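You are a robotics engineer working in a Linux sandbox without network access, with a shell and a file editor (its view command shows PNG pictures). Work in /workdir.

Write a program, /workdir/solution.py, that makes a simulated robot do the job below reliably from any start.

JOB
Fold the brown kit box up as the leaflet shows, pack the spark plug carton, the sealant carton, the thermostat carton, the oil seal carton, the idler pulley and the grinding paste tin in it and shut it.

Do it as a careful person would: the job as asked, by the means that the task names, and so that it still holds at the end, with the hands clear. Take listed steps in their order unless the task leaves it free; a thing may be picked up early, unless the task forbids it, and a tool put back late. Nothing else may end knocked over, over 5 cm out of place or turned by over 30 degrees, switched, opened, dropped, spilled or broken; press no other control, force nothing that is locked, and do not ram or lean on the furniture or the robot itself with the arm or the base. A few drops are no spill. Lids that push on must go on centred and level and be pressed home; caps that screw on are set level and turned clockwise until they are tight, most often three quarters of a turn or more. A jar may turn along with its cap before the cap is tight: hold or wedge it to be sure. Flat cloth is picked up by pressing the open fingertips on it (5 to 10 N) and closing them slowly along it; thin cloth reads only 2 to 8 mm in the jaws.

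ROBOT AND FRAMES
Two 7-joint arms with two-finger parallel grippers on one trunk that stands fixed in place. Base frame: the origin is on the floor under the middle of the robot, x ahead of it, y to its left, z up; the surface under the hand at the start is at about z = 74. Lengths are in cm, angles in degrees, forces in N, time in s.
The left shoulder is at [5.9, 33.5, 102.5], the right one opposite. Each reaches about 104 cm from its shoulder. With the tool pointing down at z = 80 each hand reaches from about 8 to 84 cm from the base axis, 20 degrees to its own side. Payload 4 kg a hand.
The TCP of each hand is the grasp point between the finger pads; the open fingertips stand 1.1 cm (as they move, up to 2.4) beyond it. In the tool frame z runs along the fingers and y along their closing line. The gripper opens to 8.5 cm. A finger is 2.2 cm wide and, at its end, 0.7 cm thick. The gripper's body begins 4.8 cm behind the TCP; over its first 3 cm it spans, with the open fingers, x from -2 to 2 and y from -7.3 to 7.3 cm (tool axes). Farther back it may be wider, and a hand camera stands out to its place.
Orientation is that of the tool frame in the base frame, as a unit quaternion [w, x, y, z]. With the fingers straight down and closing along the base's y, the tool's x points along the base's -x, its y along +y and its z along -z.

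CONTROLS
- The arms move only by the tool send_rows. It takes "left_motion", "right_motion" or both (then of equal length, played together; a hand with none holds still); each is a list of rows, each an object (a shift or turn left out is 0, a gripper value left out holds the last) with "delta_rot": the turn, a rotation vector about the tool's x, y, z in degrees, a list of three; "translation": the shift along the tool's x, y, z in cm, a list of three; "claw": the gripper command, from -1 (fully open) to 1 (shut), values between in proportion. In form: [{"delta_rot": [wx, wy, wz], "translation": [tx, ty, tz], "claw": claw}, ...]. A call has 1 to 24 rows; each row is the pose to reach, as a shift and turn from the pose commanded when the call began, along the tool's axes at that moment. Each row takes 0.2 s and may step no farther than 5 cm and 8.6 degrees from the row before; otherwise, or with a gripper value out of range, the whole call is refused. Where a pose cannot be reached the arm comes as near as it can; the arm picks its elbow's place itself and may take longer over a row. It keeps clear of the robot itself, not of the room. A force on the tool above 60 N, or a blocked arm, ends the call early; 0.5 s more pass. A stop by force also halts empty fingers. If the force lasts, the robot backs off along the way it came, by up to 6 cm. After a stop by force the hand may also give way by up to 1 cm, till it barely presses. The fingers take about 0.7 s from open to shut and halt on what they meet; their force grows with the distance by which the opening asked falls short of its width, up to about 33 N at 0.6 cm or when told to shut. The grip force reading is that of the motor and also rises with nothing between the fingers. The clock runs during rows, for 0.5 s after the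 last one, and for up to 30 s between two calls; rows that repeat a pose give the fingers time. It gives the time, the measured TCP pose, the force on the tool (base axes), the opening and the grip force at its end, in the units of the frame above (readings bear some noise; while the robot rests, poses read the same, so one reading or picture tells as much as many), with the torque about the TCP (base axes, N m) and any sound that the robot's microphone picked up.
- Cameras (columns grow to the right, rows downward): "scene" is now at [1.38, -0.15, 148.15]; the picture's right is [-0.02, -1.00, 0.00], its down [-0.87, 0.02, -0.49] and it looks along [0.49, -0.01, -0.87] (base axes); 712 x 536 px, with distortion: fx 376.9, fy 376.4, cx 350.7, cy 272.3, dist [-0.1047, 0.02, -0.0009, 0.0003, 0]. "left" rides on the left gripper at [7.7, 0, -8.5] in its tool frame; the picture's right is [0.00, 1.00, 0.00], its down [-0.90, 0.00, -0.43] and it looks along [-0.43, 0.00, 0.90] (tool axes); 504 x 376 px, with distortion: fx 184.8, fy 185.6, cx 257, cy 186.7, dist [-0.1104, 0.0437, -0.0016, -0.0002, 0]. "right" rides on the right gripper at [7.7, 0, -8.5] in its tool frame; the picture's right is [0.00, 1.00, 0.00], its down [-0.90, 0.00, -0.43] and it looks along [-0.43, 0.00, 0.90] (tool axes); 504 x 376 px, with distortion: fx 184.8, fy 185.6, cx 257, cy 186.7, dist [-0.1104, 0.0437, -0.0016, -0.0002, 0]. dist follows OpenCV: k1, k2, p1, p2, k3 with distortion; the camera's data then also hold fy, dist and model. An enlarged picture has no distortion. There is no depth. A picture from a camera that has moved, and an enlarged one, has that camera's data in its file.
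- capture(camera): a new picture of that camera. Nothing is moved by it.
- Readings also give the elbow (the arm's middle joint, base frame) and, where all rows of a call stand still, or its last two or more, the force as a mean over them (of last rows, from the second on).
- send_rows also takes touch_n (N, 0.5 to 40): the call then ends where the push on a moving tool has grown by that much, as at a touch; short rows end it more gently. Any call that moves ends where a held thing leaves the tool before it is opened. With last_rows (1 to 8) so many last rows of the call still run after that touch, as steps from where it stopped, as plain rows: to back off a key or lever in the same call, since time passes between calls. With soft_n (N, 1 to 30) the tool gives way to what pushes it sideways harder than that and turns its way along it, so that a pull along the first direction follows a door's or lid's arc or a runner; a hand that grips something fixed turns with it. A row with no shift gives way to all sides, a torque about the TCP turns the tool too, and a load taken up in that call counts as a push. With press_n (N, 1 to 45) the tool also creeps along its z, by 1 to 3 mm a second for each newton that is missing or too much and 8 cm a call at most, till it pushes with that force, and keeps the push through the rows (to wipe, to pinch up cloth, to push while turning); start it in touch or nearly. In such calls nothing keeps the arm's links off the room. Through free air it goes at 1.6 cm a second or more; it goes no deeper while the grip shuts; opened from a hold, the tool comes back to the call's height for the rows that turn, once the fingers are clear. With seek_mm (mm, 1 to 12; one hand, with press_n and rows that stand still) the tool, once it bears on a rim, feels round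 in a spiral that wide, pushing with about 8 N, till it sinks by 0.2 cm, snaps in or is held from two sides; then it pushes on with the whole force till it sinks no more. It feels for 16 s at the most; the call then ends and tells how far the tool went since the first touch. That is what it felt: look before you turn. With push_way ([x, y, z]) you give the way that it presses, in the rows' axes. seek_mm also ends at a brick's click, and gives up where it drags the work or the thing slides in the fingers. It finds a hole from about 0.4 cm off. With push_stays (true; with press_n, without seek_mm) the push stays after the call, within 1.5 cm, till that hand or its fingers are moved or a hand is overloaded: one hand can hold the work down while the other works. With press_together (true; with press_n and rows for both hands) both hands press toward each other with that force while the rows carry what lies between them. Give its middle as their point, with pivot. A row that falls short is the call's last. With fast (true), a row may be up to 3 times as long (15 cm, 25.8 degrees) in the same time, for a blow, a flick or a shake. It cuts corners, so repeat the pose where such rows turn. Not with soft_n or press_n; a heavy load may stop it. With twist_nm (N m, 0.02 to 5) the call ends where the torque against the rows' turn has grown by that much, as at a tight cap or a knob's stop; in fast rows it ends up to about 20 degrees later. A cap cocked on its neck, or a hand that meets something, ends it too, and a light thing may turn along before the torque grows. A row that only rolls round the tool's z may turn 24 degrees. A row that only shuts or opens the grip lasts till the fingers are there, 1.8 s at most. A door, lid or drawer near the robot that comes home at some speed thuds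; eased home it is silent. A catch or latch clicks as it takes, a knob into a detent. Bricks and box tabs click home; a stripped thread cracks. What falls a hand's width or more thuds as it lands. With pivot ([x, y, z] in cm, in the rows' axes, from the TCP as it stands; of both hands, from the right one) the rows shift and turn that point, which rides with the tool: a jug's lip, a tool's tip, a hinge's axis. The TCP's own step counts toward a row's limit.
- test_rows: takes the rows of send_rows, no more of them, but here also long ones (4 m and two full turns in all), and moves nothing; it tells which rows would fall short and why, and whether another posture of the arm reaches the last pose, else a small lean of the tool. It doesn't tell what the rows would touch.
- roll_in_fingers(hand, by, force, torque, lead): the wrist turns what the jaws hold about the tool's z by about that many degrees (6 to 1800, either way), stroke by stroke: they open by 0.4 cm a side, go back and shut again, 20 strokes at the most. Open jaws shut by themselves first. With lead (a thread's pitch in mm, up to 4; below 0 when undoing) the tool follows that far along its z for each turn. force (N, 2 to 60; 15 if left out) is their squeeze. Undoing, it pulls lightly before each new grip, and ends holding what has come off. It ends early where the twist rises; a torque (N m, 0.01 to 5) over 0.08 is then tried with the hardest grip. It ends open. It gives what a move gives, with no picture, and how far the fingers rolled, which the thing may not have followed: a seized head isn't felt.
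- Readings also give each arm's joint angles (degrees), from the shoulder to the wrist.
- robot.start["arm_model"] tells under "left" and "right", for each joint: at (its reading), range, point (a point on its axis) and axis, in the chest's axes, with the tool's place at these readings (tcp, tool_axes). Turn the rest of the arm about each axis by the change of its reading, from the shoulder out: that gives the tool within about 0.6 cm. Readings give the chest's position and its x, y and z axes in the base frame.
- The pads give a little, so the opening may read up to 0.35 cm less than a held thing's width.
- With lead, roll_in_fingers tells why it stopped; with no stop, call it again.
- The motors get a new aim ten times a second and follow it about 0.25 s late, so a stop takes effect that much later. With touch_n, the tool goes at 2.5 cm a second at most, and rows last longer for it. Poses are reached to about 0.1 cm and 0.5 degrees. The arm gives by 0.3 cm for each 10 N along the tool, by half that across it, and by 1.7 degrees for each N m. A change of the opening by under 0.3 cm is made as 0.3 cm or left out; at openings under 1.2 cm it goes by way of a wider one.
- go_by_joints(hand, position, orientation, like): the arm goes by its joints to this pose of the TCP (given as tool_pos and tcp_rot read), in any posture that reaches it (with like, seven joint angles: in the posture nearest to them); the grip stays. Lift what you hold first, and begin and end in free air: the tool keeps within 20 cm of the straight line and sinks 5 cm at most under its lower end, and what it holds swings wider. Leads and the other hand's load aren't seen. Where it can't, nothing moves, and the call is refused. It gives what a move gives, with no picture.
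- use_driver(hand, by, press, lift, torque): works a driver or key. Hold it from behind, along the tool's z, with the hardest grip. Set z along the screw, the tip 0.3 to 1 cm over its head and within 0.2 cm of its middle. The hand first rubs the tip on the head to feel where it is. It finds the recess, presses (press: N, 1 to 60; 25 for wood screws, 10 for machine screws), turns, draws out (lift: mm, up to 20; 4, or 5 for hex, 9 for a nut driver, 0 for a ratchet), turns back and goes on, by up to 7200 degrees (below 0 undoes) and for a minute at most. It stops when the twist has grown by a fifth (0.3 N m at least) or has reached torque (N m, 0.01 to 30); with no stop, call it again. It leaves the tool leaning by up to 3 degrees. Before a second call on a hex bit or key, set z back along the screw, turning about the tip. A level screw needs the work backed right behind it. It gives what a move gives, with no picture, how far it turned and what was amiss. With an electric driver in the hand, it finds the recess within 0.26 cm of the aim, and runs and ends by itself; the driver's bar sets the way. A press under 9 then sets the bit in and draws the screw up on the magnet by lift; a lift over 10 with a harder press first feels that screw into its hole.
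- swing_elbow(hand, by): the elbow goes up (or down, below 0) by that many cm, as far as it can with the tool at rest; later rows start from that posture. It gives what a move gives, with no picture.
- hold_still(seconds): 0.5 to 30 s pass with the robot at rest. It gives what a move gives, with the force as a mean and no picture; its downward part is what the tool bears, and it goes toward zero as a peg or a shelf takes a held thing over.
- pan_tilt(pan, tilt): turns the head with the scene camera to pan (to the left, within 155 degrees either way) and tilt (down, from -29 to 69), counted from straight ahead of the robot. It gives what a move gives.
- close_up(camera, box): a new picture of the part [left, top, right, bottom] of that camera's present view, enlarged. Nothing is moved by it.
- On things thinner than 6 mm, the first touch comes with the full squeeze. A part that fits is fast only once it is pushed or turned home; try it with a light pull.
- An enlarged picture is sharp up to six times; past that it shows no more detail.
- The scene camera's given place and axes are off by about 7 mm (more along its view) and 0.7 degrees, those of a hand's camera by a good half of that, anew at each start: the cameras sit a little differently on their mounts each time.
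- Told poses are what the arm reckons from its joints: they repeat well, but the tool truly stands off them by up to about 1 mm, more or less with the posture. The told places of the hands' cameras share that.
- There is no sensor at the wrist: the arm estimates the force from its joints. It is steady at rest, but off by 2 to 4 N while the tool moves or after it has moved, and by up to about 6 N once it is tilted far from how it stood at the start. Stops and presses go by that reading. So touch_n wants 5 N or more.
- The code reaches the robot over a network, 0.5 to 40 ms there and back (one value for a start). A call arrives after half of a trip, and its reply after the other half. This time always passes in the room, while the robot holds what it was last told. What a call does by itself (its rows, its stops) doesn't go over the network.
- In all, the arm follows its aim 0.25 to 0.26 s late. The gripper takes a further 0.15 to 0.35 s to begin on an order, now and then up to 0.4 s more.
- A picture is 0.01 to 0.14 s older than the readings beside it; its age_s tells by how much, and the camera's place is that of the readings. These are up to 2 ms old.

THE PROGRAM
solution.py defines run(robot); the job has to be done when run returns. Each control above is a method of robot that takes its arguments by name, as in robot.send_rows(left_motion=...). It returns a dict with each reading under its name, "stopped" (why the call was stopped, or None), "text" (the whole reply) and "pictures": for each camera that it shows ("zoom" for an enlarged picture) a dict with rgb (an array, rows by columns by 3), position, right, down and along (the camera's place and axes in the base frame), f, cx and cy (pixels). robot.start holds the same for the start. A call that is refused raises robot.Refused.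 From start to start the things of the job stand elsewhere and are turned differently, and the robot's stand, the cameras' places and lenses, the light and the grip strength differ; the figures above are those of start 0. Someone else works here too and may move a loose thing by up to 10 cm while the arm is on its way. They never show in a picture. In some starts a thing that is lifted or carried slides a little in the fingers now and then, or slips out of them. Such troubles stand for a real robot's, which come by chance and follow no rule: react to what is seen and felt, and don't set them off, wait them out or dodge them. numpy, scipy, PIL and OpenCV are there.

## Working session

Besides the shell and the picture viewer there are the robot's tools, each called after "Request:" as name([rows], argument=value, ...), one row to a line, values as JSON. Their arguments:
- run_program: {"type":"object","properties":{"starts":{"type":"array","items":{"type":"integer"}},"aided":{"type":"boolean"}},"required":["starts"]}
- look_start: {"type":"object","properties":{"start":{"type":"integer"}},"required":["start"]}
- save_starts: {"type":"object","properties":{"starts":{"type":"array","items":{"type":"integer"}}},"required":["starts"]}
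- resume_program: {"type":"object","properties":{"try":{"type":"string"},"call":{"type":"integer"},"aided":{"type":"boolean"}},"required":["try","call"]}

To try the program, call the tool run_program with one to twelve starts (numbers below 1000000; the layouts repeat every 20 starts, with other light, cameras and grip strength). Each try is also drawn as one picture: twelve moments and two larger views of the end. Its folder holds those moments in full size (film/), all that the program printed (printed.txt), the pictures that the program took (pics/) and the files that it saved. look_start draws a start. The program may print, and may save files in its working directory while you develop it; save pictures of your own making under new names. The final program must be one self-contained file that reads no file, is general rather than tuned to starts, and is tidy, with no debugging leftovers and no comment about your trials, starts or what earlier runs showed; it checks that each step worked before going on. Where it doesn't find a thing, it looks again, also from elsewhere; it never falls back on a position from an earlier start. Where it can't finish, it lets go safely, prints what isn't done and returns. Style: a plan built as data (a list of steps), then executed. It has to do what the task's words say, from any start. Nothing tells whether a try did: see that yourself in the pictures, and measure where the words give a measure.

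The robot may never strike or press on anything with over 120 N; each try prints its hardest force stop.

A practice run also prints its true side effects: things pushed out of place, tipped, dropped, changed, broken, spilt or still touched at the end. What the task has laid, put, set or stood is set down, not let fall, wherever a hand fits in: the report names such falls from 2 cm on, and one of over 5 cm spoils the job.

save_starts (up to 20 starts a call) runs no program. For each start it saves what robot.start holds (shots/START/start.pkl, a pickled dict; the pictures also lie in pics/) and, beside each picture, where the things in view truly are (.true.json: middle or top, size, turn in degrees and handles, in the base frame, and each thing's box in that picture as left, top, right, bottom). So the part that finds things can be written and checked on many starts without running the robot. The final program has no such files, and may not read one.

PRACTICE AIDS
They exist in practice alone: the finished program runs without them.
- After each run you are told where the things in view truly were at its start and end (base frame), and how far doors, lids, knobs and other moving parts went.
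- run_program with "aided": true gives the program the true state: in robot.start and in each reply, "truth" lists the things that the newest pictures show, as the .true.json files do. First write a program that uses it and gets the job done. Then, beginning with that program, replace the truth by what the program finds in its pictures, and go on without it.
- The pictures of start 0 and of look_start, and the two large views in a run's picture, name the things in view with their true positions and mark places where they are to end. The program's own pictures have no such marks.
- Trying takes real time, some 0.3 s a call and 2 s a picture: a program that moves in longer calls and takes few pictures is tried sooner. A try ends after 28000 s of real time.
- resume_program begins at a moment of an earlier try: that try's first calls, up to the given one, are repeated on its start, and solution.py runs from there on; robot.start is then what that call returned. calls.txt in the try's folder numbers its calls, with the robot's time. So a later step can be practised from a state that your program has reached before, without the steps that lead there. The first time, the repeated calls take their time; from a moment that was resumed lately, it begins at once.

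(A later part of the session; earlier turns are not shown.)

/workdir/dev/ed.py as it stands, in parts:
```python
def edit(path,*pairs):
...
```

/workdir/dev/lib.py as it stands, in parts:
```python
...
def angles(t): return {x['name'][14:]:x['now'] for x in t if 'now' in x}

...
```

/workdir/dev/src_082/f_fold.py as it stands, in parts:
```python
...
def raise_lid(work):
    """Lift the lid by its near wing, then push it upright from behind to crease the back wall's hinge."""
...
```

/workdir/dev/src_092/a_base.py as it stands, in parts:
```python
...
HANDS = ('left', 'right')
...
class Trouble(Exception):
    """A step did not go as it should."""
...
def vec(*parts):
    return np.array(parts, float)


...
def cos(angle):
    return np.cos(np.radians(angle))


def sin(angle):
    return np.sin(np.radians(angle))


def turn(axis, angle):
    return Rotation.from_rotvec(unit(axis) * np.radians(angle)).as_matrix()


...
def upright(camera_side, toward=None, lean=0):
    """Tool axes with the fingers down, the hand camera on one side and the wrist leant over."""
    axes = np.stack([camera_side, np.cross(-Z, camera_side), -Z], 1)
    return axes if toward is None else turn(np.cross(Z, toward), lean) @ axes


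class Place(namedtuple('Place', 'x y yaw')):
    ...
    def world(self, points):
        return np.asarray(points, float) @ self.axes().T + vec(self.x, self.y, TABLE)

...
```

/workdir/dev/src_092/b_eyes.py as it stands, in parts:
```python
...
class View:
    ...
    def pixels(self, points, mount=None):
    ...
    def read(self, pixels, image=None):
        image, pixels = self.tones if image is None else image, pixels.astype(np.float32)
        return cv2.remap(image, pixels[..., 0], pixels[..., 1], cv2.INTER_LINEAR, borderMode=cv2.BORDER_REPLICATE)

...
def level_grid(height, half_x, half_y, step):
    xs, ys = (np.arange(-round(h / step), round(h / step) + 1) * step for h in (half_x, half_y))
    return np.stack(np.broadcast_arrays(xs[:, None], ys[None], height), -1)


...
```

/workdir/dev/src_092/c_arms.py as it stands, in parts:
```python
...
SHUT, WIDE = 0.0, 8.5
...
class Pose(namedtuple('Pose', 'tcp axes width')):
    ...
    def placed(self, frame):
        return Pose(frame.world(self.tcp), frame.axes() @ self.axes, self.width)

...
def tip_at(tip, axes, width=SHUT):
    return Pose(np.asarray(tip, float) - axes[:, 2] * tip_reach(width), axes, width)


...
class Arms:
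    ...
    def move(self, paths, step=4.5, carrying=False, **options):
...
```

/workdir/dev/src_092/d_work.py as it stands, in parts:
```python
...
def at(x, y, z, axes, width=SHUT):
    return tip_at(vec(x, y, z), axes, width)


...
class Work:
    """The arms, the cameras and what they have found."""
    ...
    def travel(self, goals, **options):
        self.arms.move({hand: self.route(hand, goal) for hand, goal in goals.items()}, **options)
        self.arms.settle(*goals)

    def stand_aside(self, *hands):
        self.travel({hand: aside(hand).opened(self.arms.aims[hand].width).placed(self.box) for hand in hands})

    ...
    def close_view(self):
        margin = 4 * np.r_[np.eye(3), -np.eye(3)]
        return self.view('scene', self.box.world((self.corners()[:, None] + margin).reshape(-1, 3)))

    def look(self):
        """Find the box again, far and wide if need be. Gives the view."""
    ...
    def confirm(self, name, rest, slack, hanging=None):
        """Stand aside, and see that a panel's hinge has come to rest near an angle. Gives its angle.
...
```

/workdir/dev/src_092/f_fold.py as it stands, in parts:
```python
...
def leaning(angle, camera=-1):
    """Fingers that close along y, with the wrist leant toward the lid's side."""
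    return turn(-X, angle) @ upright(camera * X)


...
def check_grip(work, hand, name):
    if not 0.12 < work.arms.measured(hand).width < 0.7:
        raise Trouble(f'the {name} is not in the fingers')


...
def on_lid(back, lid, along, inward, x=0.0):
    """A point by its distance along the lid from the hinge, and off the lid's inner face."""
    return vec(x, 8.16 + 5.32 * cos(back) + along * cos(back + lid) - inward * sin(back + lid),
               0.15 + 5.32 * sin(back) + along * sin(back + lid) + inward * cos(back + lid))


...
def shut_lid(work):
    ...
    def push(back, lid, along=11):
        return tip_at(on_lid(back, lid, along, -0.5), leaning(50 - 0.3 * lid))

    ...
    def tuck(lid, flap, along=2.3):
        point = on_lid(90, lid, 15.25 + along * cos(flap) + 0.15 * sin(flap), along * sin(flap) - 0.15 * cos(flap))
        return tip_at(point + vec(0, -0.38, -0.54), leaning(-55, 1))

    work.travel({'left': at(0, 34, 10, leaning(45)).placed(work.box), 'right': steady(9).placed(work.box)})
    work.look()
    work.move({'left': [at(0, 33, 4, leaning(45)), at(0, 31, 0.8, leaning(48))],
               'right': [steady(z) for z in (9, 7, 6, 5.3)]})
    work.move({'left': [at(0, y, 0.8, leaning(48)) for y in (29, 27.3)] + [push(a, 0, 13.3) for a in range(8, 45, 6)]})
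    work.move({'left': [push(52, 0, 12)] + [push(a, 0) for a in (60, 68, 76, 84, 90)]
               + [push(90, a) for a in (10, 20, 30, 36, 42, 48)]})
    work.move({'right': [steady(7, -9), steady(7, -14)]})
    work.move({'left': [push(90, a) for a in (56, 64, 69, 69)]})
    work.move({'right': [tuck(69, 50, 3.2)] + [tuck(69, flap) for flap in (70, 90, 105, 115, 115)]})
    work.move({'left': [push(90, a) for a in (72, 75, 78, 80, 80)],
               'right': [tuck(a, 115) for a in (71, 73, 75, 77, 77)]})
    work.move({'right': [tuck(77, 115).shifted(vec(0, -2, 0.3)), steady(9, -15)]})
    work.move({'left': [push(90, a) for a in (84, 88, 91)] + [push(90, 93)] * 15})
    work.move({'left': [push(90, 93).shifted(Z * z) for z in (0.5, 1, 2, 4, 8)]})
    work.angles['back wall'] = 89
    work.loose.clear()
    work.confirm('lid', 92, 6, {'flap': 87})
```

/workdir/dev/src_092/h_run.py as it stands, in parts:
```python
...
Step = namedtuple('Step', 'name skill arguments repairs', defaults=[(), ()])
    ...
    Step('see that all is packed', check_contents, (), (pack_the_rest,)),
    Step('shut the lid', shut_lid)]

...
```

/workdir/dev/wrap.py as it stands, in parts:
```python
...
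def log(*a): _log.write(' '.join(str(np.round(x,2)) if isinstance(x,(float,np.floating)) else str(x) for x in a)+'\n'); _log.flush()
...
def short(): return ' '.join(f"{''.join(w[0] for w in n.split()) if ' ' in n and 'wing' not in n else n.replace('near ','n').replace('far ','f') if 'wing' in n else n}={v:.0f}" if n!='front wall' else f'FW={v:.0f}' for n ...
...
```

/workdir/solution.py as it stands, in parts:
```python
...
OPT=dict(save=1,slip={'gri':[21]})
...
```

```bash
cd /workdir; cat src/e_ready.py src/g_pack.py src/g_right.py
```

```text
# ---------------------------------------------------------------- getting ready

POSTURE = [-48, 50, -115, 106, -136, -98, 19]
# Where fingers come down beside the blank, in the box frame.
FINGER_ROOM = mirrored([(0, -22.5), (19, -10.5), (19, 0), (19, 10.5), (17.8, 23), (1.2, 36.8)])
BLANK = cKDTree(np.concatenate([along_outline(panel.outline, 0.7)[0] for panel in PANELS.values()]))


def turn_wrists(work):
    """Bring each arm that is not in it into the posture in which the hand can turn and lean freely."""
    def wrong(hand):
        return arms.now[hand + '_joint angles'][5] > 0

    arms = work.arms
    for hand in filter(wrong, HANDS):
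        high = arms.aims[hand].shifted(Z * (104 - arms.aims[hand].tcp[2]))
        arms.move({hand: [high, Pose(vec(36, 28 * SIDE[hand], 104), high.axes, SHUT)]})
    for hand, (ahead, out) in product(HANDS, ((36, 28), (42, 31), (39, 24), (46, 28))):
        if wrong(hand):
            x, y, z, w = Rotation.from_matrix(upright(own_side(hand))).as_quat().tolist()
            with suppress(Trouble):
                arms.call('go_by_joints', hand=hand, position=[ahead, out * SIDE[hand], 104],
                          orientation=[w, x, y, z], like=POSTURE)
            arms.settle(hand)
    if any(map(wrong, HANDS)):
        raise Trouble('a wrist has not turned over')


def find_blank(work):
    """Find the flat blank, and use it to learn how the three cameras truly sit."""
    work.arms.call('pan_tilt', pan=-5, tilt=54)
    work.arms.move({hand: [parked(hand)] for hand in HANDS})
    overview = work.view('scene')
    work.box = search_box(overview, Place(54, -10, 0), {}, 26, 54)
    views = [overview, work.close_view()]
    for camera, tips in ((own_side, {'left': (0, 25, 17), 'right': (0, -11, 17)}),
                         (lambda hand: -X, {'left': (-9, 19, 9), 'right': (-9, -12, 9)})):
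        work.travel({hand: tip_at(work.box.world(tips[hand]), upright(camera(hand))) for hand in HANDS})
        views += [work.view(hand) for hand in HANDS]
    box, mounts, agreement = calibrate(views, work.box)
    if agreement < 0.35:
        raise Trouble('the cameras do not agree about the blank')
    work.box, work.mounts = box, mounts


def find_surroundings(work):
    """Find the table's edge and the leaflet."""
    view = work.survey()
    work.edge = find_table_edge(view, work.box)[1]
    work.leaflet = find_leaflet(view, work.box)[1]
    slope = work.leaflet.axes() @ turn(Y, 27)
    work.arms.leaflet = Block(work.leaflet.world(0 * Z), slope, (0, -21.5, 0), (6, 21.5, 31))


def find_things(work):
    """See where the box and the six parts lie now."""
    view = work.survey()
    work.look()
    for name in PARTS:
        locate(work, name, view)


def edge_risk(work, place, point):
    """A panel is lifted from the table or from clear beyond its edge, but not from right at the edge."""
    overhang = -work.edge.local(place.world((*point, 0)))[0]
    return max(0, min(overhang + 3.2, 1.8 - overhang))


def leaflet_risk(work, place, points):
    x, y, _ = work.leaflet.local(place.world(np.c_[points, np.zeros(len(points))])).T
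    gap = np.hypot(np.minimum(x, 0), np.maximum(np.abs(y) - 21, 0)) - np.maximum(x, 0) * (np.abs(y) < 21)
    return 0.3 * max(0, 3.5 - gap.min()) + 4 * max(0, 1.3 - gap.min())


def wall_risk(work, place, side):
    if side < 0:
        return 3 * edge_risk(work, place, (-16, 0))
    return leaflet_risk(work, place, [(19.5, 0)]) + 0.3 * max(0, place.x - 55)


def glide(start, end):
    """The places that the blank passes on its way."""
    count = int(start.away(end) / 1.5 + abs(end.yaw - start.yaw) / 3) + 1
    return [Place(*p) for p in np.linspace(start, end, count + 1)]


def room_left(work, station, points):
    """How far these points on the table are from the blank's way and from the fingers' room."""
    flat = [place.local(points)[..., :2] for place in glide(work.box, station)]
    fingers = np.minimum(cKDTree(FINGER_ROOM).query(flat[-1])[0],
                         np.linalg.norm(flat[0] - (19 * work.first_side, 0), axis=-1))
    return np.minimum(BLANK.query(flat)[0].min(0) - 1.0, fingers - 2.6)


def in_the_way(work, station, slack=0.0):
    return [name for name, place in work.parts.items()
            if room_left(work, station, place.world(footprint(name, 1.6))).min() < -slack]


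def choose_station(work):
    """Choose the wall that is raised first, and the place to which the blank is then moved by it."""
    def risk(place):
        floor = work.edge.local(place.world([(-10.65, -8, 0), (-10.65, 8, 0), (-11.4, 23, 0)]))[:, 0].min()
        return (3 * edge_risk(work, place, (-14.7, 23)) + 4 * max(0, 1.2 - floor)
                + (wall_risk(work, place, -1) if work.first_side > 0 else 0)
                + leaflet_risk(work, place, [(19.5, y) for y in range(-12, 13, 3)] + [(18.2, 23)])
                + 0.5 * max(0, place.x - 55) + 0.3 * max(0, 44 - place.x)
                + 0.008 * (place.y + 9) ** 2 + 0.006 * place.yaw ** 2 + 0.01 * place.away(work.box))

    work.first_side = min((-1, 1), key=lambda side: wall_risk(work, work.box, side) + 0.2 * side)
    places = [Place(*p) for p in product(np.arange(39, 58, 0.5), range(-17, -1), range(-9, 10, 3))]
    least = np.inf
    for cost, place in sorted((risk(place), place) for place in places):
        if cost >= least:
            break
        cost += 0.6 * len(in_the_way(work, place))
        if cost < least:
            least, work.station = cost, place


def free_table(work, name):
    """Points of the table, and which of them are bare and out of the way once this part is lifted."""
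    tones, points = work.overview.plan(Place(52, -5, 0), 0, 36, 66, 1.0)
    bare = neutral(tones) & (np.abs(warmth(tones)) < 0.13) & (tones[..., 1] > -0.6)
    bare &= work.overview.shows(work.overview.pixels(points))
    bare |= cKDTree(work.parts[name].world(footprint(name))).query(points)[0] < 3
    bare &= work.edge.local(points)[..., 0] > 0
    bare = cv2.erode(bare.astype(np.uint8), np.ones((3, 3)), borderValue=0) > 0
    return points, bare & (room_left(work, work.station, points) > 0.8)


def free_spot(work, name, hand, grip):
    """The nearest free place for a part at which the hand has room to set it down."""
    place, outline, blocks = work.parts[name], footprint(name, 1.0), work.blocks(name)
    points, free = free_table(work, name)
    taken = cKDTree(points[~free])
    yaws = [yaw for yaw in place.yaw + np.arange(-90, 91, 15) if swing(hand, yaw + grip.bearing) <= 100]
    spots = [Place(x, y, yaw) for yaw in yaws for x, y, _ in points[free][
        taken.query(points[free][:, None] + outline @ turn(Z, yaw).T)[0].min(1) > 0.75]]
    spots.sort(key=lambda spot: spot.away(place) + 0.08 * abs(spot.yaw - place.yaw))
    for room, spot in product((3.2, 1.5), spots):
        rim, pose = spot.world(outline), grip_pose(work, name, grip, spot, 2.6)
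        if (in_reach(hand, pose) and blocks[0].gap(rim) > 3 + room
                and all(block.gap(rim + Z) > room and block.gap(pose.body()) > 1 for block in blocks)):
            return spot
    raise Trouble(f'there is no free spot for the {name}')


def clear_the_way(work, slack=0.0):
    """Set aside the parts that lie where the blank or the fingers have to go."""
    for name in in_the_way(work, work.station, slack):
        hand = nearer_hand(work, name)
        grip = sight(work, name, hand)
        level = grip._replace(side=0)
        spot = free_spot(work, name, hand, level)
        take(work, name, hand, grip)
        carry(work, name, hand, level, spot)
        sight(work, name, hand, level)
        work.stand_aside(hand)
    if in_the_way(work, work.station, slack):
        raise Trouble('a part is still in the way')

# ---------------------------------------------------------------- packing

# A grip in a part's own frame: the hand camera's bearing, the lean about the closing line, the
# lean across it, the shift toward the camera, the fingertips' height and the opening to spare.
Grip = namedtuple('Grip', 'bearing lean side shift depth spare')
# A part is set down at the first point of its track, then slid along it; the fingers close across.
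Slot = namedtuple('Slot', 'across shift track')
EMPTY = 1.2
SLOTS = {
    'spark plug carton': Slot('x', 0, [(-4.2, 1), (-6.3, 2.95)]),
    'sealant carton': Slot('y', 1.8, [(3.4, 3.3), (3.4, 5.85)]),
    'thermostat carton': Slot('x', 0, [(3.8, -1), (6.1, 1.45)]),
    'oil seal carton': Slot('x', 0, [(0, -3.4), (0.4, -4.25), (6.4, -4.25)]),
    'idler pulley': Slot('x', 0, [(-1.2, -3.6), (-2.2, -4.1), (-6.1, -4.1)]),
    'grinding paste tin': Slot('y', 0, [(-0.3, -0.6)])}


def in_box(work, place):
    x, y, _ = work.box.local(place.world(0 * Z))
    return bool(work.angles.get('front wall')) and abs(x) < 10 and abs(y) < 7.5


def grip_pose(work, name, grip, place, spare=None):
    """The hand on a part that lies at this place; with no opening to spare it is shut."""
    width = PARTS[name].width
    axes = turn(Z, grip.bearing) @ upright(X)
    tip = axes[:, 0] * grip.shift + Z * (grip.depth + CARD * in_box(work, place))
    axes = turn(axes[:, 1], grip.lean) @ turn(axes[:, 0], grip.side) @ axes
    return tip_at(tip, axes, width).opened(SHUT if spare is None else min(WIDE, width + spare)).placed(place)


def hover(work, name, grip):
    pose = grip_pose(work, name, grip, work.parts[name], WIDE)
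    return pose.shifted(-8.5 * pose.axes[:, 2])


def nearer_hand(work, name):
    return 'left' if work.box.local(work.parts[name].world(0 * Z))[1] > 6 else 'right'


def shifts(part):
    """A long carton can also be held near an end, clear of what lies beside it."""
    return (0, 1.8, -1.8, 3.5, -3.5) if part.length > part.width else (0,)


def choose_grip(work, name, hand):
    """The most upright grip that is within reach, holds the part well and leaves room for the hand."""
    part, place, blocks = PARTS[name], work.parts[name], work.blocks(name)
    period = 15 if part.band is None else 90 if part.length == part.width else 180
    options = []
    for bearing, lean, side, shift, spare in product(
            range(0, 360, period), range(-30, 31, 6), range(-18, 19, 6), shifts(part), (2.6, 1.4, 0.8)):
        swung, slope = swing(hand, place.yaw + bearing), abs(sin(side))
        depth = max(min(1.0, part.height / 3), slope * (part.width / 2 + 1) + 0.15)
        hold = part.height - depth - slope * part.width / 2
        if swung <= 100 and hold > 0.3:
            cost = (0.002 * swung + 0.03 * abs(lean) + 0.06 * abs(side) + 3 * max(0, 0.9 - hold)
                    + 0.2 * abs(shift - SLOTS[name].shift) + 0.35 * (2.6 - spare) ** 2)
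            options.append((cost, Grip(bearing, lean, side, shift, depth, spare)))
    best = (np.inf, None)
    for cost, grip in sorted(options):
        if cost >= best[0]:
            break
        pose = grip_pose(work, name, grip, place, grip.spare)
        if in_reach(hand, pose):
            gap = min(block.gap(pose.body()) for block in blocks)
            best = min(best, (cost + 3 * max(0, 1 - gap) + 10 * max(0, -gap), grip))
    if best[1] is None:
        raise Trouble(f'the {name} is out of reach')
    return best[1]


def on_table(work, points):
    """Which points are neither before the table's edge nor behind the leaflet."""
    behind, along, _ = np.moveaxis(work.leaflet.local(points), -1, 0)
    return ((behind < 0) | (np.abs(along) > 21)) & (work.edge.local(points)[..., 0] > -1)


def spot_part(work, view, name, near, span, surer=0.0):
    """Look for a part that lies flat in a view, and note its place. Tells whether it was there."""
    def allowed(points):
        taken = [np.hypot(points[..., 0] - place.x, points[..., 1] - place.y) < 3 for place in work.vacant[name]]
        return (span <= 5) | (on_table(work, points) & ~np.any(taken, 0))

    part = PARTS[name]
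    face_down = [part._replace(band=part.colour, marks={})] if part.band and name in work.fumbled else []
    score, place = max(find_part(view, face, near, span, CARD * in_box(work, near), allowed)
                       for face in [part] + face_down)
    if score > part.likeness + surer:
        work.parts[name] = place
        return True
    return False


def locate(work, name, view=None):
    """Search the table for a part: with the scene camera, then from elsewhere with the hands' cameras."""
    if spot_part(work, view or work.survey(), name, Place(58, -8, 0), 66):
        return
    for x, y in ((0, 0), (0, 35), (0, -30), (18, 35), (18, -30)):
        hand = 'left' if y > 0 else 'right'
        goal = at(x, y, 22, upright(own_side(hand)), WIDE).placed(work.box)
        work.travel({hand: goal, OTHER[hand]: parked(OTHER[hand])})
        if spot_part(work, work.view(hand), name, Place(*goal.tcp[:2], 0), 28):
            return
    raise Trouble(f'the {name} is not to be seen')


def sight(work, name, hand, grip=None):
    """Bring a hand over a part and measure the part's place with its camera. Gives a grip for it."""
    for _ in range(4):
        aimed = work.parts[name]
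        work.travel({hand: hover(work, name, grip or choose_grip(work, name, hand))})
        view = work.view(hand)
        if not (spot_part(work, view, name, aimed, 3) or spot_part(work, view, name, aimed, 14)):
            work.vacant[name] = [aimed]
            locate(work, name)
        elif work.parts[name].away(aimed) < 2.5:
            return choose_grip(work, name, hand)
        grip = None
    raise Trouble(f'the {name} does not lie still')


def look_inside(work, *names):
    """Measure the places of the box and of parts in it, from where no wall hides them."""
    work.travel({'right': at(0, 5, 11, upright(-Y), WIDE).placed(work.box)})
    work.look()
    view = work.view('right')
    for name in names:
        # Close neighbours spoil the likeness, so less of it will do where the part is known to lie.
        searches = ((work.parts[name], 3, -0.05), (work.box, 12), (work.parts[name], 0, -0.17))
        if not any(spot_part(work, view, name, *search) for search in searches):
            locate(work, name)
        if not in_box(work, work.parts[name]):
            raise Trouble(f'the {name} is not in the box')


def take(work, name, hand, grip, slack=0.45):
    """Come down round a part, gently, and shut the fingers on it. Gives the width that they hold."""
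    around = grip_pose(work, name, grip, work.parts[name], grip.spare)
    work.arms.move({hand: [around.shifted(-height * around.axes[:, 2]) for height in (8.5, 3.2, 3.2)]})
    work.held = (name, hand, around.opened(SHUT))
    work.arms.lower(hand, around, slack)
    work.arms.move({hand: [work.arms.aims[hand].opened(SHUT)] * 2})
    width = work.arms.measured(hand).width
    if width < EMPTY or abs(width - PARTS[name].width + 0.1) > slack:
        raise Trouble(f'the {name} is not in the fingers')
    return width


def let_go(work, hand, spare):
    pose = work.arms.aims[hand].opened(work.arms.measured(hand).width + spare)
    work.arms.move({hand: [pose] * 3 + [pose.shifted(-5 * pose.axes[:, 2])]})
    work.held = None


def carry(work, name, hand, grip, goal, slack=1.2):
    """Bring the held part to a place, with the hand as in this grip, and set it down."""
    end = grip_pose(work, name, grip, goal)
    way = [work.arms.aims[hand].shifted(Z)] + work.route(hand, end.shifted((3.3 + slack) * Z))
    work.arms.move({hand: way}, step=3.0, carrying=True)
    if work.arms.measured(hand).width < EMPTY:
        raise Trouble(f'the {name} has slipped out')
    work.arms.lower(hand, end, slack, carrying=True)
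    work.parts[name] = goal
    let_go(work, hand, 1.5)


def slot_place(work, name, hand, point, bearing):
    """The place of a part that is held at this bearing, at a point of its track."""
    camera = 90 * SIDE[hand] if SLOTS[name].across == 'x' else 180
    return Place(*work.box.world((*point, 0))[:2], work.box.yaw + camera - bearing)


def slide_grip(work, name):
    """A grip high on a part in the box, so that the knuckles clear the walls."""
    part = PARTS[name]
    bearing = wrapped(slot_place(work, name, 'right', (0, 0), 0).yaw - work.parts[name].yaw)
    if part.band:
        period = 90 if part.length == part.width else 180
        bearing = period * round(bearing / period)
    return Grip(bearing, 0, 0, SLOTS[name].shift, min(1.6, part.height - 0.7), 1.4)


def pack(work, name):
    """Carry a part into the box, then slide it to its place there with the right hand."""
    track = SLOTS[name].track
    if not in_box(work, work.parts[name]):
        hand = nearer_hand(work, name)
        grip = sight(work, name, hand)
        work.look()
        level = grip._replace(lean=np.clip(grip.lean, -18, 24), side=0, depth=min(1.0, PARTS[name].height / 3))
        take(work, name, hand, grip)
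        carry(work, name, hand, level, slot_place(work, name, hand, track[0], grip.bearing))
        work.stand_aside('left')
    for _ in range(3):
        look_inside(work, name)
        grip = slide_grip(work, name)
        places = [slot_place(work, name, 'right', point, grip.bearing) for point in track]
        short = work.parts[name].away(places[-1])
        if short < 0.6:
            return work.stand_aside('right')
        take(work, name, 'right', grip)
        ahead = places[1:] if short > 1.5 and len(places) > 1 else places[-1:]
        way = [grip_pose(work, name, grip, place).shifted(0.1 * Z) for place in ahead]
        work.arms.move({'right': way}, step=1.0, carrying=True)
        work.parts[name] = places[-1]
        let_go(work, 'right', 0.85)
    raise Trouble(f'the {name} does not stay in its place')


def check_contents(work):
    look_inside(work, *SLOTS)
    work.stand_aside('right')


def pack_the_rest(work):
    """Look closely at each part that seems not to be in the box, and pack it if that is so."""
    for name in SLOTS:
        if not in_box(work, work.parts[name]):
            sight(work, name, nearer_hand(work, name))
            work.stand_aside(*HANDS)
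        if not in_box(work, work.parts[name]):
            pack(work, name)

# ---------------------------------------------------------------- parts that have tumbled

def on_card(work, points):
    """Which points are over the tray or over its open lid."""
    x, y, _ = np.moveaxis(work.box.local(points), -1, 0)
    return (np.abs(x) < 10) & (y > -7.3) & (y < 27)


def look_down(work, name, outward=0.0):
    """A view from straight above a part's place, where its height does not shift it."""
    hand = nearer_hand(work, name)
    tip = work.parts[name].world(19 * Z) + (outward - 7.7) * own_side(hand)
    work.travel({hand: tip_at(tip, upright(own_side(hand)), WIDE), OTHER[hand]: parked(OTHER[hand])})
    return work.view(hand)


def spot_patch(work, view, name, span):
    """Look for a part's colours in a view, and note their place. Gives the size of the patch, if any."""
    near = work.parts[name]
    lookalikes = [place for other, place in work.parts.items() if PARTS[other].band is None and other != name]
    patches = [(place, size) for place, size in find_patches(view, PARTS[name], near, span, partial(on_card, work))
               if on_table(work, place.world(0 * Z)) and all(place.away(other) > 1.8 for other in lookalikes)]
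    work.parts[name], size = min(patches, key=lambda patch: patch[0].away(near), default=(near, None))
    return size


def lies_clear(work, name):
    """Whether a part lies on the bare table, and against nothing."""
    points = work.parts[name].world(np.vstack([footprint(name), 0 * Z]) + Z)
    return not on_card(work, points[-1]) and min(block.gap(points) for block in work.blocks(name)) > 0.3


def lay_flat(work, name, size):
    """Take a part as it lies, and set it down on a free spot; one that is on edge is tipped over there."""
    def cost(grip):
        across = grip.bearing % 180 > 0
        poses = [grip_pose(work, name, grip, place, spare) for spare in (grip.spare, size[across] - part.width)]
        gap = min(block.gap(pose.body()) for block in blocks for pose in poses)
        return (10 * max(0, 0.3 - gap) + 0.6 * abs(grip.depth - middle) + 0.03 * abs(grip.lean) + 0.2 * abs(grip.shift)
                + across - 0.3 * (poses[0].width - poses[1].width) + 20 * (not in_reach(hand, poses[0])))

    part, place, hand = PARTS[name], work.parts[name], nearer_hand(work, name)
    # A part's weight presses the open lid down.
    blocks = work.blocks(name, lid_down=on_card(work, place.world(0 * Z)) and not in_box(work, place))
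    middle = (part.width if size[0] < part.height + 0.7 else part.height) / 2
    options = product(range(0, 360, 90), (-18, 0, 18), shifts(part), (1, 1.6, 2.4, 3.2, 4.8), (1.2, 3.6))
    grip = min((Grip(bearing, lean, 0, shift, depth, size[bearing % 180 > 0] + spare - part.width)
                for bearing, lean, shift, depth, spare in options
                if size[bearing % 180 > 0] < WIDE - 1 and swing(hand, place.yaw + bearing) <= 100), key=cost)
    work.survey()
    work.travel({hand: hover(work, name, grip)})
    if take(work, name, hand, grip, 3.5) < (part.width + part.height) / 2 - 0.1:
        work.parts[name], level = place._replace(yaw=180), Grip(0, 0, 50 * SIDE[hand], grip.shift, 2.5, 0)
    else:
        level = grip._replace(depth=0.6)
    carry(work, name, hand, level, free_spot(work, name, hand, level), 4.5)


def right_part(work):
    """See how the part lies that was last fumbled, and lay it flat and free if it is not."""
    if not work.suspect:
        return
    (name, misfit), work.suspect = work.suspect, None
    for _ in range(3):
        view = look_down(work, name, 8)
        if not (spot_part(work, view, name, work.parts[name], 16) or spot_patch(work, view, name, 25)):
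            return
        view = look_down(work, name)
        flat = not misfit and spot_part(work, view, name, work.parts[name], 3, 0.08)
        # A part that looks flat may yet lean on what it touches: it is taken now for one, now for the other.
        if flat and (lies_clear(work, name) or work.fumbled[name] % 2 == 0):
            return
        size = spot_patch(work, view, name, 9)
        if not size:
            return
        lay_flat(work, name, size)
        misfit = False
```

```bash
cd /workdir; grep -n "def raise_lid" -A32 dev/src_082/f_fold.py; cat dev/mk.py; cat dev/log.sh; cat dev/ed.py; ls runs | tail -8
```

```text
191:def raise_lid(work):
192-    """Lift the lid by its near wing, then push it upright from behind to crease the back wall's hinge."""
193-    def grip(angle, width, inward=1.9):
194-        axes = turn(vec(0, cos(angle), sin(angle)), 4) @ turn(-X, 25 - 0.72 * angle) @ upright(Y)
195-        return tip_at(on_lid(angle, 0, 8.5, inward, -10.3 + 0.06 * inward), axes, width)
196-
197-    def push(angle):
198-        return tip_at(on_lid(angle, 0, 12, -0.6), leaning(50))
199-
200-    take_places(work, 'left', grip(0, 3, 6.5), (2, 1.5), lean=18)
201-    work.move({'left': [grip(0, 3)] + [grip(0, SHUT)] * 4})
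202-    if not 0.12 < work.arms.measured('left').width < 0.7:
203-        raise Trouble('the wing is not in the fingers')
204-    work.move({'left': [grip(a, SHUT) for a in (3, 8, 14, 20, 28, 36, 44, 52, 60)] + [grip(68, SHUT)] * 11})
205-    work.angles['back wall'] = 22
206-    work.loose.update(('back wall', 'lid', 'flap', 'near wing', 'far wing'))
207-    work.move({'left': [grip(68, 3)] * 3 + [grip(64, 3, 5), grip(60, 3, 9), at(-10, 12, 26, upright(Y)),
208-                                            at(0, 30, 22, leaning(30)), at(0, 32, 10, leaning(50)), at(0, 28, 4, leaning(50))]})
209-    work.move({'left': [push(a) for a in (15, 25, 35, 45, 55, 65, 75, 85)] + [push(93)] * 9})
210-    work.move({'left': [push(a) for a in (80, 65, 50, 38, 25)] + [at(0, 33, 6, leaning(50))]})
211-    work.angles['back wall'] = work.confirm('back wall', 38, 20)
212-
213-
214-def shut_lid(work):
215-    """The left hand swings the lid over and presses it home; the right one tucks the flap in."""
216-    def push(back, lid):
217-        return tip_at(on_lid(back, lid, 11, -0.5), leaning(50 - 0.3 * lid))
218-
219-    def steady(z, y=-7.35):
220-        return at(0, y, z, leaning(-55, 1))
221-
222-    def tuck(lid, flap, along=2.3):
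223-        point = on_lid(90, lid, 15.25 + along * cos(flap) + 0.15 * sin(flap), along * sin(flap) - 0.15 * cos(flap))
# usage: mk.py [final] ['dict(...)' options] [state.pkl] [extra.py]
import sys,glob,base64,pickle,py_compile
src=''.join(open(f).read() for f in sorted(glob.glob('/workdir/src/*.py')))
if 'final' not in sys.argv:
    opt='{}'; st=None; extra=''
    for a in sys.argv[1:]:
        if a.endswith('.pkl'): b=open(a,'rb').read(); st=base64.b64encode(b).decode(); print('resume at call',pickle.loads(b)[1])
        elif a.endswith('.py'): extra+=open(a).read()
        else: opt=f'dict({a})'
    src+=f'\nOPT={opt}\nSTATE={st!r}\n'+open('/workdir/dev/wrap.py').read()+extra
open('/workdir/solution.py','w').write(src); py_compile.compile('/workdir/solution.py',doraise=True)
# log.sh n [pattern]: condensed logs of the last n runs
for d in $(ls -d /workdir/runs/* | tail -${1:-1}); do echo $d; python3 /workdir/dev/cond.py $d "$2"; done
def edit(path,*pairs):
    path='/workdir/'+path; s=open(path).read()
    for x,y in pairs:
        if isinstance(x,tuple):
            a=s.index(x[0]); b=s.index(x[1],a) if x[1] else len(s); s=s[:a]+y+s[b:]
        else:
            assert s.count(x)==1,(s.count(x),x); s=s.replace(x,y)
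    open(path,'w').write(s)
092_start312
092_start319
093_start306
094_start306
095_start308
096_start313
096_start314
096_start315
```

```bash
cd /workdir; cat dev/wrap.py; ls runs/096_start313 | head -50; tail -30 runs/096_start313/log.txt; cat dev/off.py
```

```text
# ======================= development wrapper
import pickle, builtins, base64, time as _time
np.set_printoptions(precision=2, suppress=True, linewidth=220)
_log=open('log.txt','w'); _jl=open('joints.txt','w'); _st={'n':0,'truth':{},'k':0,'step':''}
def log(*a): _log.write(' '.join(str(np.round(x,2)) if isinstance(x,(float,np.floating)) else str(x) for x in a)+'\n'); _log.flush()
def print(*a): builtins.print(*a); log('!!',*a)
TN={'near wall':'left side','far wall':'right side','near wing':'left lid wing','far wing':'right lid wing','flap':'lid flap'}
def tname(n): return 'brown kit box '+TN.get(n,n.replace('near','left').replace('far','right'))
def tangles(): return {n:_st['truth'][tname(n)]['now'] for n in PANELS if tname(n) in _st['truth']}
def short(): return ' '.join(f"{''.join(w[0] for w in n.split()) if ' ' in n and 'wing' not in n else n.replace('near ','n').replace('far ','f') if 'wing' in n else n}={v:.0f}" if n!='front wall' else f'FW={v:.0f}' for n,v in tangles().items() if abs(v)>1.5 and n in _st['seen'])
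def tbox():
    b=_st['truth'].get('brown kit box')
    if not b: return None
    ys=[]
    for n in('near wall','far wall','front wall','back wall'):
        t=_st['truth'].get(tname(n))
        if t and n in _st['seen']: ys.append(b['yaw']+wrapped(heading(t['axis'])-b['yaw'],90))
    return Place(*b['centre'][:2],float(np.mean(ys+[b['yaw']])))
_call=Arms.call
def _c(self,control,**k):
    r=_call(self,control,**k); _st['n']+=1
    if r.get('truth'):
        _st['truth'].update({t['name']:t for t in r['truth']}); names={t['name'] for t in r['truth']}; _st['seen']={n for n in PANELS if tname(n) in names}; _st['names']=names
    h=re.findall(r'heard:.*',r['text'])
    if control=='send_rows' and (OPT.get('verbose') and any(v in _st['step'] for v in OPT['verbose']) or r['stopped'] or h):
        w=_st['work']; B=w.box or Place(0,0,0)
        log('   ',_st['n'],f"{r['clock']:.0f}s",short() if _st['truth'] else '',*[f"|{x[0]} tip{B.local(self.measured(x).tip()).round(1)} F{(self.force(x)@B.axes()).round()} w{self.measured(x).width:.2f}" for x in HANDS if x+'_motion' in k],*h,(r['stopped'] or '')[:90])
    if control=='send_rows' and r.get('truth'):
        for name,x,_ in [_st['work'].held]*bool(_st['work'].held):
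            t=[t for t in r['truth'] if t['name']==name]; P=self.measured(x)
            if t and x+'_motion' in k: log('      held',_st['n'],((t[0]['centre']-P.tip())@P.axes).round(1),'yaw',round(wrapped(t[0]['yaw']-heading(P.axes[:,0]),90)),'tilt',t[0]['tilt'],f'w{P.width:.2f}',self.force(x).round())
    if control in('send_rows','go_by_joints'):
        _jl.write(f"{_st['n']} {_st['step'][-16:]} "+' | '.join(f"{np.round(r[x+'_joint angles']).astype(int)} tip{self.measured(x).tip().round().astype(int)} att{attitude(x,self.measured(x).axes).round().astype(int)}" if x+'_motion' in k or k.get('hand')==x else '' for x in HANDS)+'\n'); _jl.flush()
    if control=='send_rows' and re.search('short|reach',r['text']): log('    TEXT',[l for l in r['text'].split('\n') if re.search('short|reach',l)],self.now['left_joint angles'],self.now['right_joint angles'])
    if control=='send_rows':
        for x in HANDS:
            q=np.abs(r[x+'_joint angles']); m=(vec(175,126,175,145,175,117,175)-q); _st['jm']=min(_st.get('jm',(99,'')),(round(m.min()),f'{x[0]}{m.argmin()+1}'))
            _st['fm']=max(_st.get('fm',0),np.linalg.norm(r[x+'_ft_force']))
    return r
Arms.call=_c
_view=Work.view
def _v(self,camera,around=None):
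    v=_view(self,camera,around); _st['k']+=1; v.k=_st['k']
    if OPT.get('save',1):
        pic={k:x for k,x in v.picture.items() if k!='rgb'}
        pickle.dump(dict(pic=pic,png=cv2.imencode('.png',np.asarray(v.picture['rgb']))[1],hidden=cv2.imencode('.png',v.hidden)[1],camera=camera,mount=v.mount,step=_st['step'],box=self.box and tuple(self.box),angles=dict(self.angles),loose=set(self.loose),
          parts={k:tuple(p) for k,p in self.parts.items()},tables=self.tables,tbox=_st['truth'] and tbox() and tuple(tbox()),tangles=tangles(),truth={k:t for k,t in _st['truth'].items() if k in _st.get('names',())},edge=self.edge and tuple(self.edge),leaflet=self.leaflet and tuple(self.leaflet),n=_st['n']),open(f'view{v.k:03}.pkl','wb'))
    return v
Work.view=_v
_fit=fit_box
def fit_box(*a,**k):
    r=_fit(*a,**k); _st['agree']=r[1]; return r
def moved():
    for n in PARTS:
        t=_st['truth'].get(n)
        if t:
            old=_st.setdefault('pp',{}).get(n); _st['pp'][n]=t['centre']
            if old and n not in _st['step'] and not in_box(_st['work'],Place(*t['centre'][:2],0)) and np.linalg.norm(np.subtract(old,t['centre']))>0.7: log('    MOVED',n,old,t['centre'])
_look=Work.look
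def _l(self):
    before=self.box; v=_look(self); t=_st['truth'] and tbox()
    log('    look',v.k,f"agree {_st['agree']:.2f} moved",vec(*self.box)-before,*(['err',vec(*self.box)-t] if t else []))
    if OPT.get('true_box'): self.box=t
    moved()
    return v
Work.look=_l
_hinge=hinge_angle
def hinge_angle(views,place,before,after,name):
    m=_hinge(views,place,before,after,name); t=tangles().get(name)
    log('    hinge',_st['k']-1,name,'true',t,'seen',m,'|',short() if t is not None else '')
    return t if OPT.get('true_hinges') else m
_spot=spot_part
def spot_part(work,view,name,near,span,*a):
    t=_st['truth'].get(name); ok=None
    if not OPT.get('true_parts'): ok=_spot(work,view,name,near,span,*a)
    else:
        if t: work.parts[name]=Place(*t['centre'][:2],t['yaw'])
        ok=bool(t)
    p=work.parts.get(name); B=work.box
    log('    part',view.k,name[:7],ok,f"score {_st.get('score',0):.2f}",*(['at',(B.local(p.world(0*Z))[:2] if in_box(work,p) else vec(p.x,p.y)).round(1)] if p else []),*(['err',vec(p.x-t['centre'][0],p.y-t['centre'][1],wrapped(p.yaw-t['yaw'],90) if PARTS[name].band else 0).round(1),f"z{t['centre'][2]-74:.1f} tilt",t['tilt']] if t and p else []))
    return ok
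_fp=find_part
def find_part(*a,**k):
    r=_fp(*a,**k); _st['score']=r[0] if a[1].marks else max(r[0],_st['score']); return r
_sp=spot_patch
def spot_patch(work,view,name,span):
    r=_sp(work,view,name,span); t=_st['truth'].get(name); p=work.parts[name]
    log('    patch',view.k,name[:7],r and np.round(r,1),'at',work.box.local(p.world(0*Z))[:2].round(1),*(['err',vec(p.x-t['centre'][0],p.y-t['centre'][1]).round(1),f"z{t['centre'][2]-74:.1f} tilt",t['tilt']] if t else [])); return r
_take=take
def take(work,name,hand,grip,*a):
    if a: log('    grip',np.round(grip,1))
    return _take(work,name,hand,grip,*a)
_send=Arms.send
def _s(self,rows,options):
    w=_st['work']
    for name,hand,_ in [w.held]*bool(w.held):
        ys=OPT.get('slip',{}).get(name[:3])
        if ys and hand in rows and len(rows[hand])>5 and not options:
            y=[w.box.local(p.tip())[1] for p in rows[hand]]; k=int(np.argmin(np.abs(np.array(y)-ys[0])))
            if abs(y[k]-ys[0])<3:
                log('    INJECT',name,w.box.local(rows[hand][k].tip())); ys.pop(0)
                rows={hand:[p.opened(PARTS[name].width+1.2) if k<=i<k+3 else p for i,p in enumerate((rows[hand][:k+2]+rows[hand][k+1:k+2]*3)[:24])]}
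                _send(self,rows,options); return 'the held thing left the tool (injected)'
    return _send(self,rows,options)
Arms.send=_s
def _pack_state(w):
    d={k:v for k,v in w.__dict__.items() if k not in('arms','overview','parts','held','vacant')}
    d={k:(('Place',tuple(v)) if isinstance(v,Place) else v) for k,v in d.items()}
    o=w.overview
    return dict(d=d,parts={k:tuple(p) for k,p in w.parts.items()},aims={h:tuple(p) for h,p in w.arms.aims.items()},leaflet=w.arms.leaflet and tuple(w.arms.leaflet),truth=_st['truth'],
       overview=o and (dict(o.picture,rgb=None),cv2.imencode('.jpg',np.asarray(o.picture['rgb']))[1],o.mount))
def run(robot):
    work=Work(robot); _st['work']=work; first=0; _st['seen']=set(PANELS)
    if robot.start.get('truth'): _st['truth'].update({t['name']:t for t in robot.start['truth']})
    if STATE:
        first,n,s=pickle.loads(base64.b64decode(STATE)); _st['n']=n
        for k,v in s['d'].items(): setattr(work,k,Place(*v[1]) if isinstance(v,tuple) and v[:1]==('Place',) else v)
        work.parts={k:Place(*p) for k,p in s['parts'].items()}; work.arms.aims={h:Pose(*p) for h,p in s['aims'].items()}; work.arms.leaflet=s['leaflet'] and Block(*s['leaflet'])
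        if s['overview']: work.overview=View(dict(s['overview'][0],rgb=cv2.imdecode(s['overview'][1],1)),'scene',s['overview'][2])
        if robot.start.get('truth'): _st['truth']={**s['truth'],**_st['truth']}
    for number,step in enumerate(PLAN):
        if number<first or number in OPT.get('skip',()): continue
        if number>OPT.get('last',99): break
        pickle.dump((number,_st['n'],_pack_state(work)),open(f'state{number:02}.pkl','wb')); _st['step']=step.name; _st.pop('jm',0); _st.pop('fm',0)
        log(f"#{number} {step.name} call {_st['n']} t={work.arms.now['clock']:.0f}")
        ok=attempt(work,step)
        if step.skill is find_blank and work.box: log('    mounts',*[v.round(2) for v in work.mounts.values()],*(['err',vec(*work.box)-tbox()] if _st['truth'] else []))
        if step.skill is choose_station: log('    box',vec(*work.box),'edge',vec(*work.edge),'leaflet',vec(*work.leaflet),'station',vec(*work.station),work.first_side)
        if _st.get('jm',(99,))[0]<8 or _st.get('fm',0)>40: log('    joint margin',_st.get('jm'),'force',_st.get('fm'))
        if not ok:
            print('Not done:', step.name); return
    log('END',work.arms.now['clock'],short() if _st['truth'] else '')
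    if 'extra' in globals(): extra(work)
calls.txt
film
film.png
joints.txt
log.txt
pics
printed.txt
solution.py
state00.pkl
state01.pkl
state02.pkl
state03.pkl
state04.pkl
state05.pkl
state06.pkl
state07.pkl
state08.pkl
state09.pkl
state10.pkl
state11.pkl
state12.pkl
state13.pkl
state14.pkl
state15.pkl
state16.pkl
state17.pkl
state18.pkl
state19.pkl
state20.pkl
state21.pkl
state22.pkl
state23.pkl
state24.pkl
state25.pkl
state26.pkl
view001.pkl
view002.pkl
view003.pkl
view004.pkl
view005.pkl
view006.pkl
view007.pkl
view008.pkl
view009.pkl
view010.pkl
view011.pkl
view012.pkl
view013.pkl
view014.pkl
view015.pkl
      held 316 [-0.   0.   0.3] yaw 14 tilt 0 w7.25 [1. 1. 0.]
      held 317 [-0.   0.  -0.3] yaw 14 tilt 0 w4.53 [1. 1. 0.]
      held 318 [ 0.  -0.  -0.4] yaw 14 tilt 0 w4.53 [-0.  1. -2.]
      held 319 [ 0.   0.  -0.4] yaw 14 tilt 0 w4.53 [ 2.  1. -1.]
      held 320 [-0.  0.  5.] yaw 14 tilt 0 w6.08 [-0.  3. -2.]
    look 91 agree 0.70 moved [-0.02  0.01 -0.06] err [-0.06  0.06 -0.05]
    part 92 grindin True score 0.88 at [-0.3 -0.6] err [0. 0. 0.] z1.5 tilt 0
#25 see that all is packed call 325 t=661
    look 93 agree 0.70 moved [ 0.    0.01 -0.03] err [-0.06  0.06 -0.08]
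    part 94 spark p True score 0.66 at [-6.4  3. ] err [-0.1  0.3 -0.1] z1.5 tilt 0
    part 94 sealant True score 0.66 at [3.3 5.9] err [-0.  0.  0.] z1.4 tilt 0
    part 94 thermos True score 0.75 at [6.2 1.5] err [ 0.   0.1 -0.1] z1.7 tilt 0
    part 94 oil sea True score 0.67 at [ 6.5 -4.3] err [-0.   0.1 -0.1] z1.2 tilt 0
    part 94 idler p True score 0.80 at [-6.1 -4.1] err [-0.  0.  0.] z1.5 tilt 0
    part 94 grindin True score 0.88 at [-0.3 -0.6] err [0. 0. 0.] z1.5 tilt 0
#26 shut the lid call 329 t=669
    look 95 agree 0.71 moved [ 0.01 -0.    0.06] err [-0.05  0.06 -0.03]
    334 681s FW=90 wt=84 iw=95 lid=63 flap=66 nwing=89 fw=89 fwing=91 |l tip[ 1.1  2.7 15.9] F[-1.  5. -1.] w0.00 stopped in row 12 (left hand): the force on the tool passed its limit at 68 N (the reading
!! shut the lid: stopped in row 12 (left hand): the force on the tool passed its limit at 68 N (the readings are from after the stop); the commanded pose is now the measured one
    look 96 agree 0.60 moved [ 1.02 -2.03 -3.49] err [-0.13  0.03 -0.19]
    343 702s FW=90 wt=84 iw=96 lid=61 flap=65 nwing=88 nfe=90 fwing=90 |l tip[ 1.1  2.5 16. ] F[-1.  6.  0.] w0.00 stopped in row 12 (left hand): the force on the tool passed its limit at 61 N (the reading
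!! shut the lid: stopped in row 12 (left hand): the force on the tool passed its limit at 61 N (the readings are from after the stop); the commanded pose is now the measured one
    look 97 agree 0.60 moved [ 0.81 -1.77 -3.72] err [-0.12 -0.04  0.12]
    352 724s FW=90 wt=83 iw=96 lid=61 flap=65 nwing=88 nfe=90 fwing=90 |l tip[ 1.2  2.7 15.8] F[-1.  5. -0.] w0.00 stopped in row 12 (left hand): the force on the tool passed its limit at 60 N (the reading
!! shut the lid: stopped in row 12 (left hand): the force on the tool passed its limit at 60 N (the readings are from after the stop); the commanded pose is now the measured one
    look 98 agree 0.60 moved [ 0.7  -1.64 -3.92] err [-0.12  0.01 -0.17]
    look 101 agree 0.73 moved [ -4.03 -14.57  -8.67] err [-0.15  0.04 -0.01]
    hinge 101 lid true 57.3 seen 98.0 | FW=90 wt=82 iw=98 nw=89 nfe=90 nbe=88 fw=89 fbe=89
    joint margin (20, 'l5') force 53.54
END 766.4 FW=90 wt=82 iw=98 nw=89 nfe=90 nbe=88 fw=89 fbe=89
# offline helpers: exec the source, load saved views
import glob,pickle,sys,time
exec(''.join(open(f).read() for f in sorted(glob.glob('/workdir/src/*.py'))))
np.set_printoptions(precision=2,suppress=True,linewidth=200)
def load(f):
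    d=pickle.load(open(f,'rb'))
    v=View(dict(d['pic'],rgb=cv2.imdecode(d['png'],1)),d['camera'],d['mount'],d['tables'].get(d['camera'])); v.hidden=cv2.imdecode(d['hidden'],0); v.d=d; v.f=f
    v.zoom=d['camera']=='scene' and d['pic'].get('dist') is None
    return v
def files(*pats): return [f for p in pats for f in sorted(glob.glob(f'/workdir/runs/{p}/view*.pkl'))]
def bgr(v): return np.ascontiguousarray(np.asarray(v.picture['rgb'])[...,::-1])
```

```bash
cd /workdir; cat > /tmp/e1.py <<'EOF'
import sys; sys.path.insert(0,'/workdir/dev')
from ed import edit
edit('src/f_fold.py',
('def shut_lid(work):', '''def raise_lid(work, least=7.5):
    """A lid that lies too low for the fingers to get under it is swung up by a wing till its crease sets."""
    def grip(angle, width=SHUT, inward=1.9):
        axes = turn(vec(0, cos(angle), sin(angle)), 4) @ turn(-X, 25 - 0.72 * angle) @ upright(Y)
        return tip_at(on_lid(angle, 0, 8.5, inward, -10.3 + 0.06 * inward), axes, width)

    def measure(rest, slack):
        work.angles['back wall'] = work.confirm('back wall', rest, slack)
        work.loose.add('back wall')
        return work.angles['back wall']

    low = least if work.angles.get('lid') else measure(10, 90)
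    if low >= least:
        return
    work.travel({'left': grip(low, 3, 6.5).placed(work.box)})
    work.look()
    work.move({'left': [grip(low, 3, 6.5), grip(low, 3)] + [grip(low)] * 4})
    check_grip(work, 'left', 'wing')
    work.move({'left': [grip(a) for a in np.linspace(low + 3, 68, 11)] + [grip(68)] * 10})
    work.move({'left': [grip(68, 3)] * 3 + [grip(64, 3, 5), grip(60, 3, 9), at(-10, 12, 26, upright(Y)),
                                            at(0, 34, 22, upright(Y))]})
    measure(24, 16)


def check_shut(work):
    """Card must cover the tray, and none may stand up beyond the far wall's top as the head sees it."""
    view = work.close_view()
    over, beyond = (np.mean(view.read(view.pixels(work.box.world(points)), view.card) > 0.5)
                    for points in (level_grid(5.6, 8, 6, 0.25), level_grid(5.6, 0.5, 6, 0.25) + 12.3 * X))
    if over < 0.85 or beyond > 0.15:
        raise Trouble('the lid stands open')


def shut_lid(work):'''),
('''    work.move({'left': [at(0, y, 0.8, leaning(48)) for y in (29, 27.3)] + [push(a, 0, 13.3) for a in range(8, 45, 6)]})
''','''    work.move({'left': [at(0, y, 0.8, leaning(48)) for y in (29, 27.3)]}, touch_n=12)
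    work.move({'left': [push(a, 0, 13.3) for a in range(8, 45, 6)]})
    work.angles.update({'back wall': 65, 'lid': 45})
'''),
('''    work.angles['back wall'] = 89
    work.loose.clear()
    work.confirm('lid', 92, 6, {'flap': 87})
''','''    work.stand_aside(*HANDS)
    check_shut(work)
    work.angles['back wall'] = 89
    work.loose.clear()
    work.confirm('lid', 92, 6, {'flap': 87})
'''))
edit('src/h_run.py',
("    Step('shut the lid', shut_lid)]","    Step('see that the lid can be got under', raise_lid),\n    Step('shut the lid', shut_lid, (), (partial(raise_lid, least=20),))]"))
EOF
python3 /tmp/e1.py
cat > dev/x_shut.py <<'EOF'

_cs=check_shut
def check_shut(work):
    view=work.close_view()
    log('    shutcheck',view.k,[round(float(np.mean(view.read(view.pixels(work.box.world(points)), view.card) > 0.5)),2) for points in (level_grid(5.6, 8, 6, 0.25), level_grid(5.6, 0.5, 6, 0.25) + 12.3 * X)],short() if _st['truth'] else '')
    _cs(work)
    
_mv=Work.move
def _m(self,paths,frame=None,**o):
    if OPT.get('notuck') and 'shut the lid' in _st['step'] and 'right' in paths and len(paths['right']) in (5,6):
        OPT['notuck']-=1; paths={h:p for h,p in paths.items() if h!='right'}; log('    INJECT no tuck')
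        if not paths: return
    return _mv(self,paths,frame,**o)
Work.move=_m
EOF
python3 dev/mk.py "save=1,verbose=['shut','got under']" runs/096_start313/state26.pkl dev/x_shut.py
```

```text
resume at call 329
```

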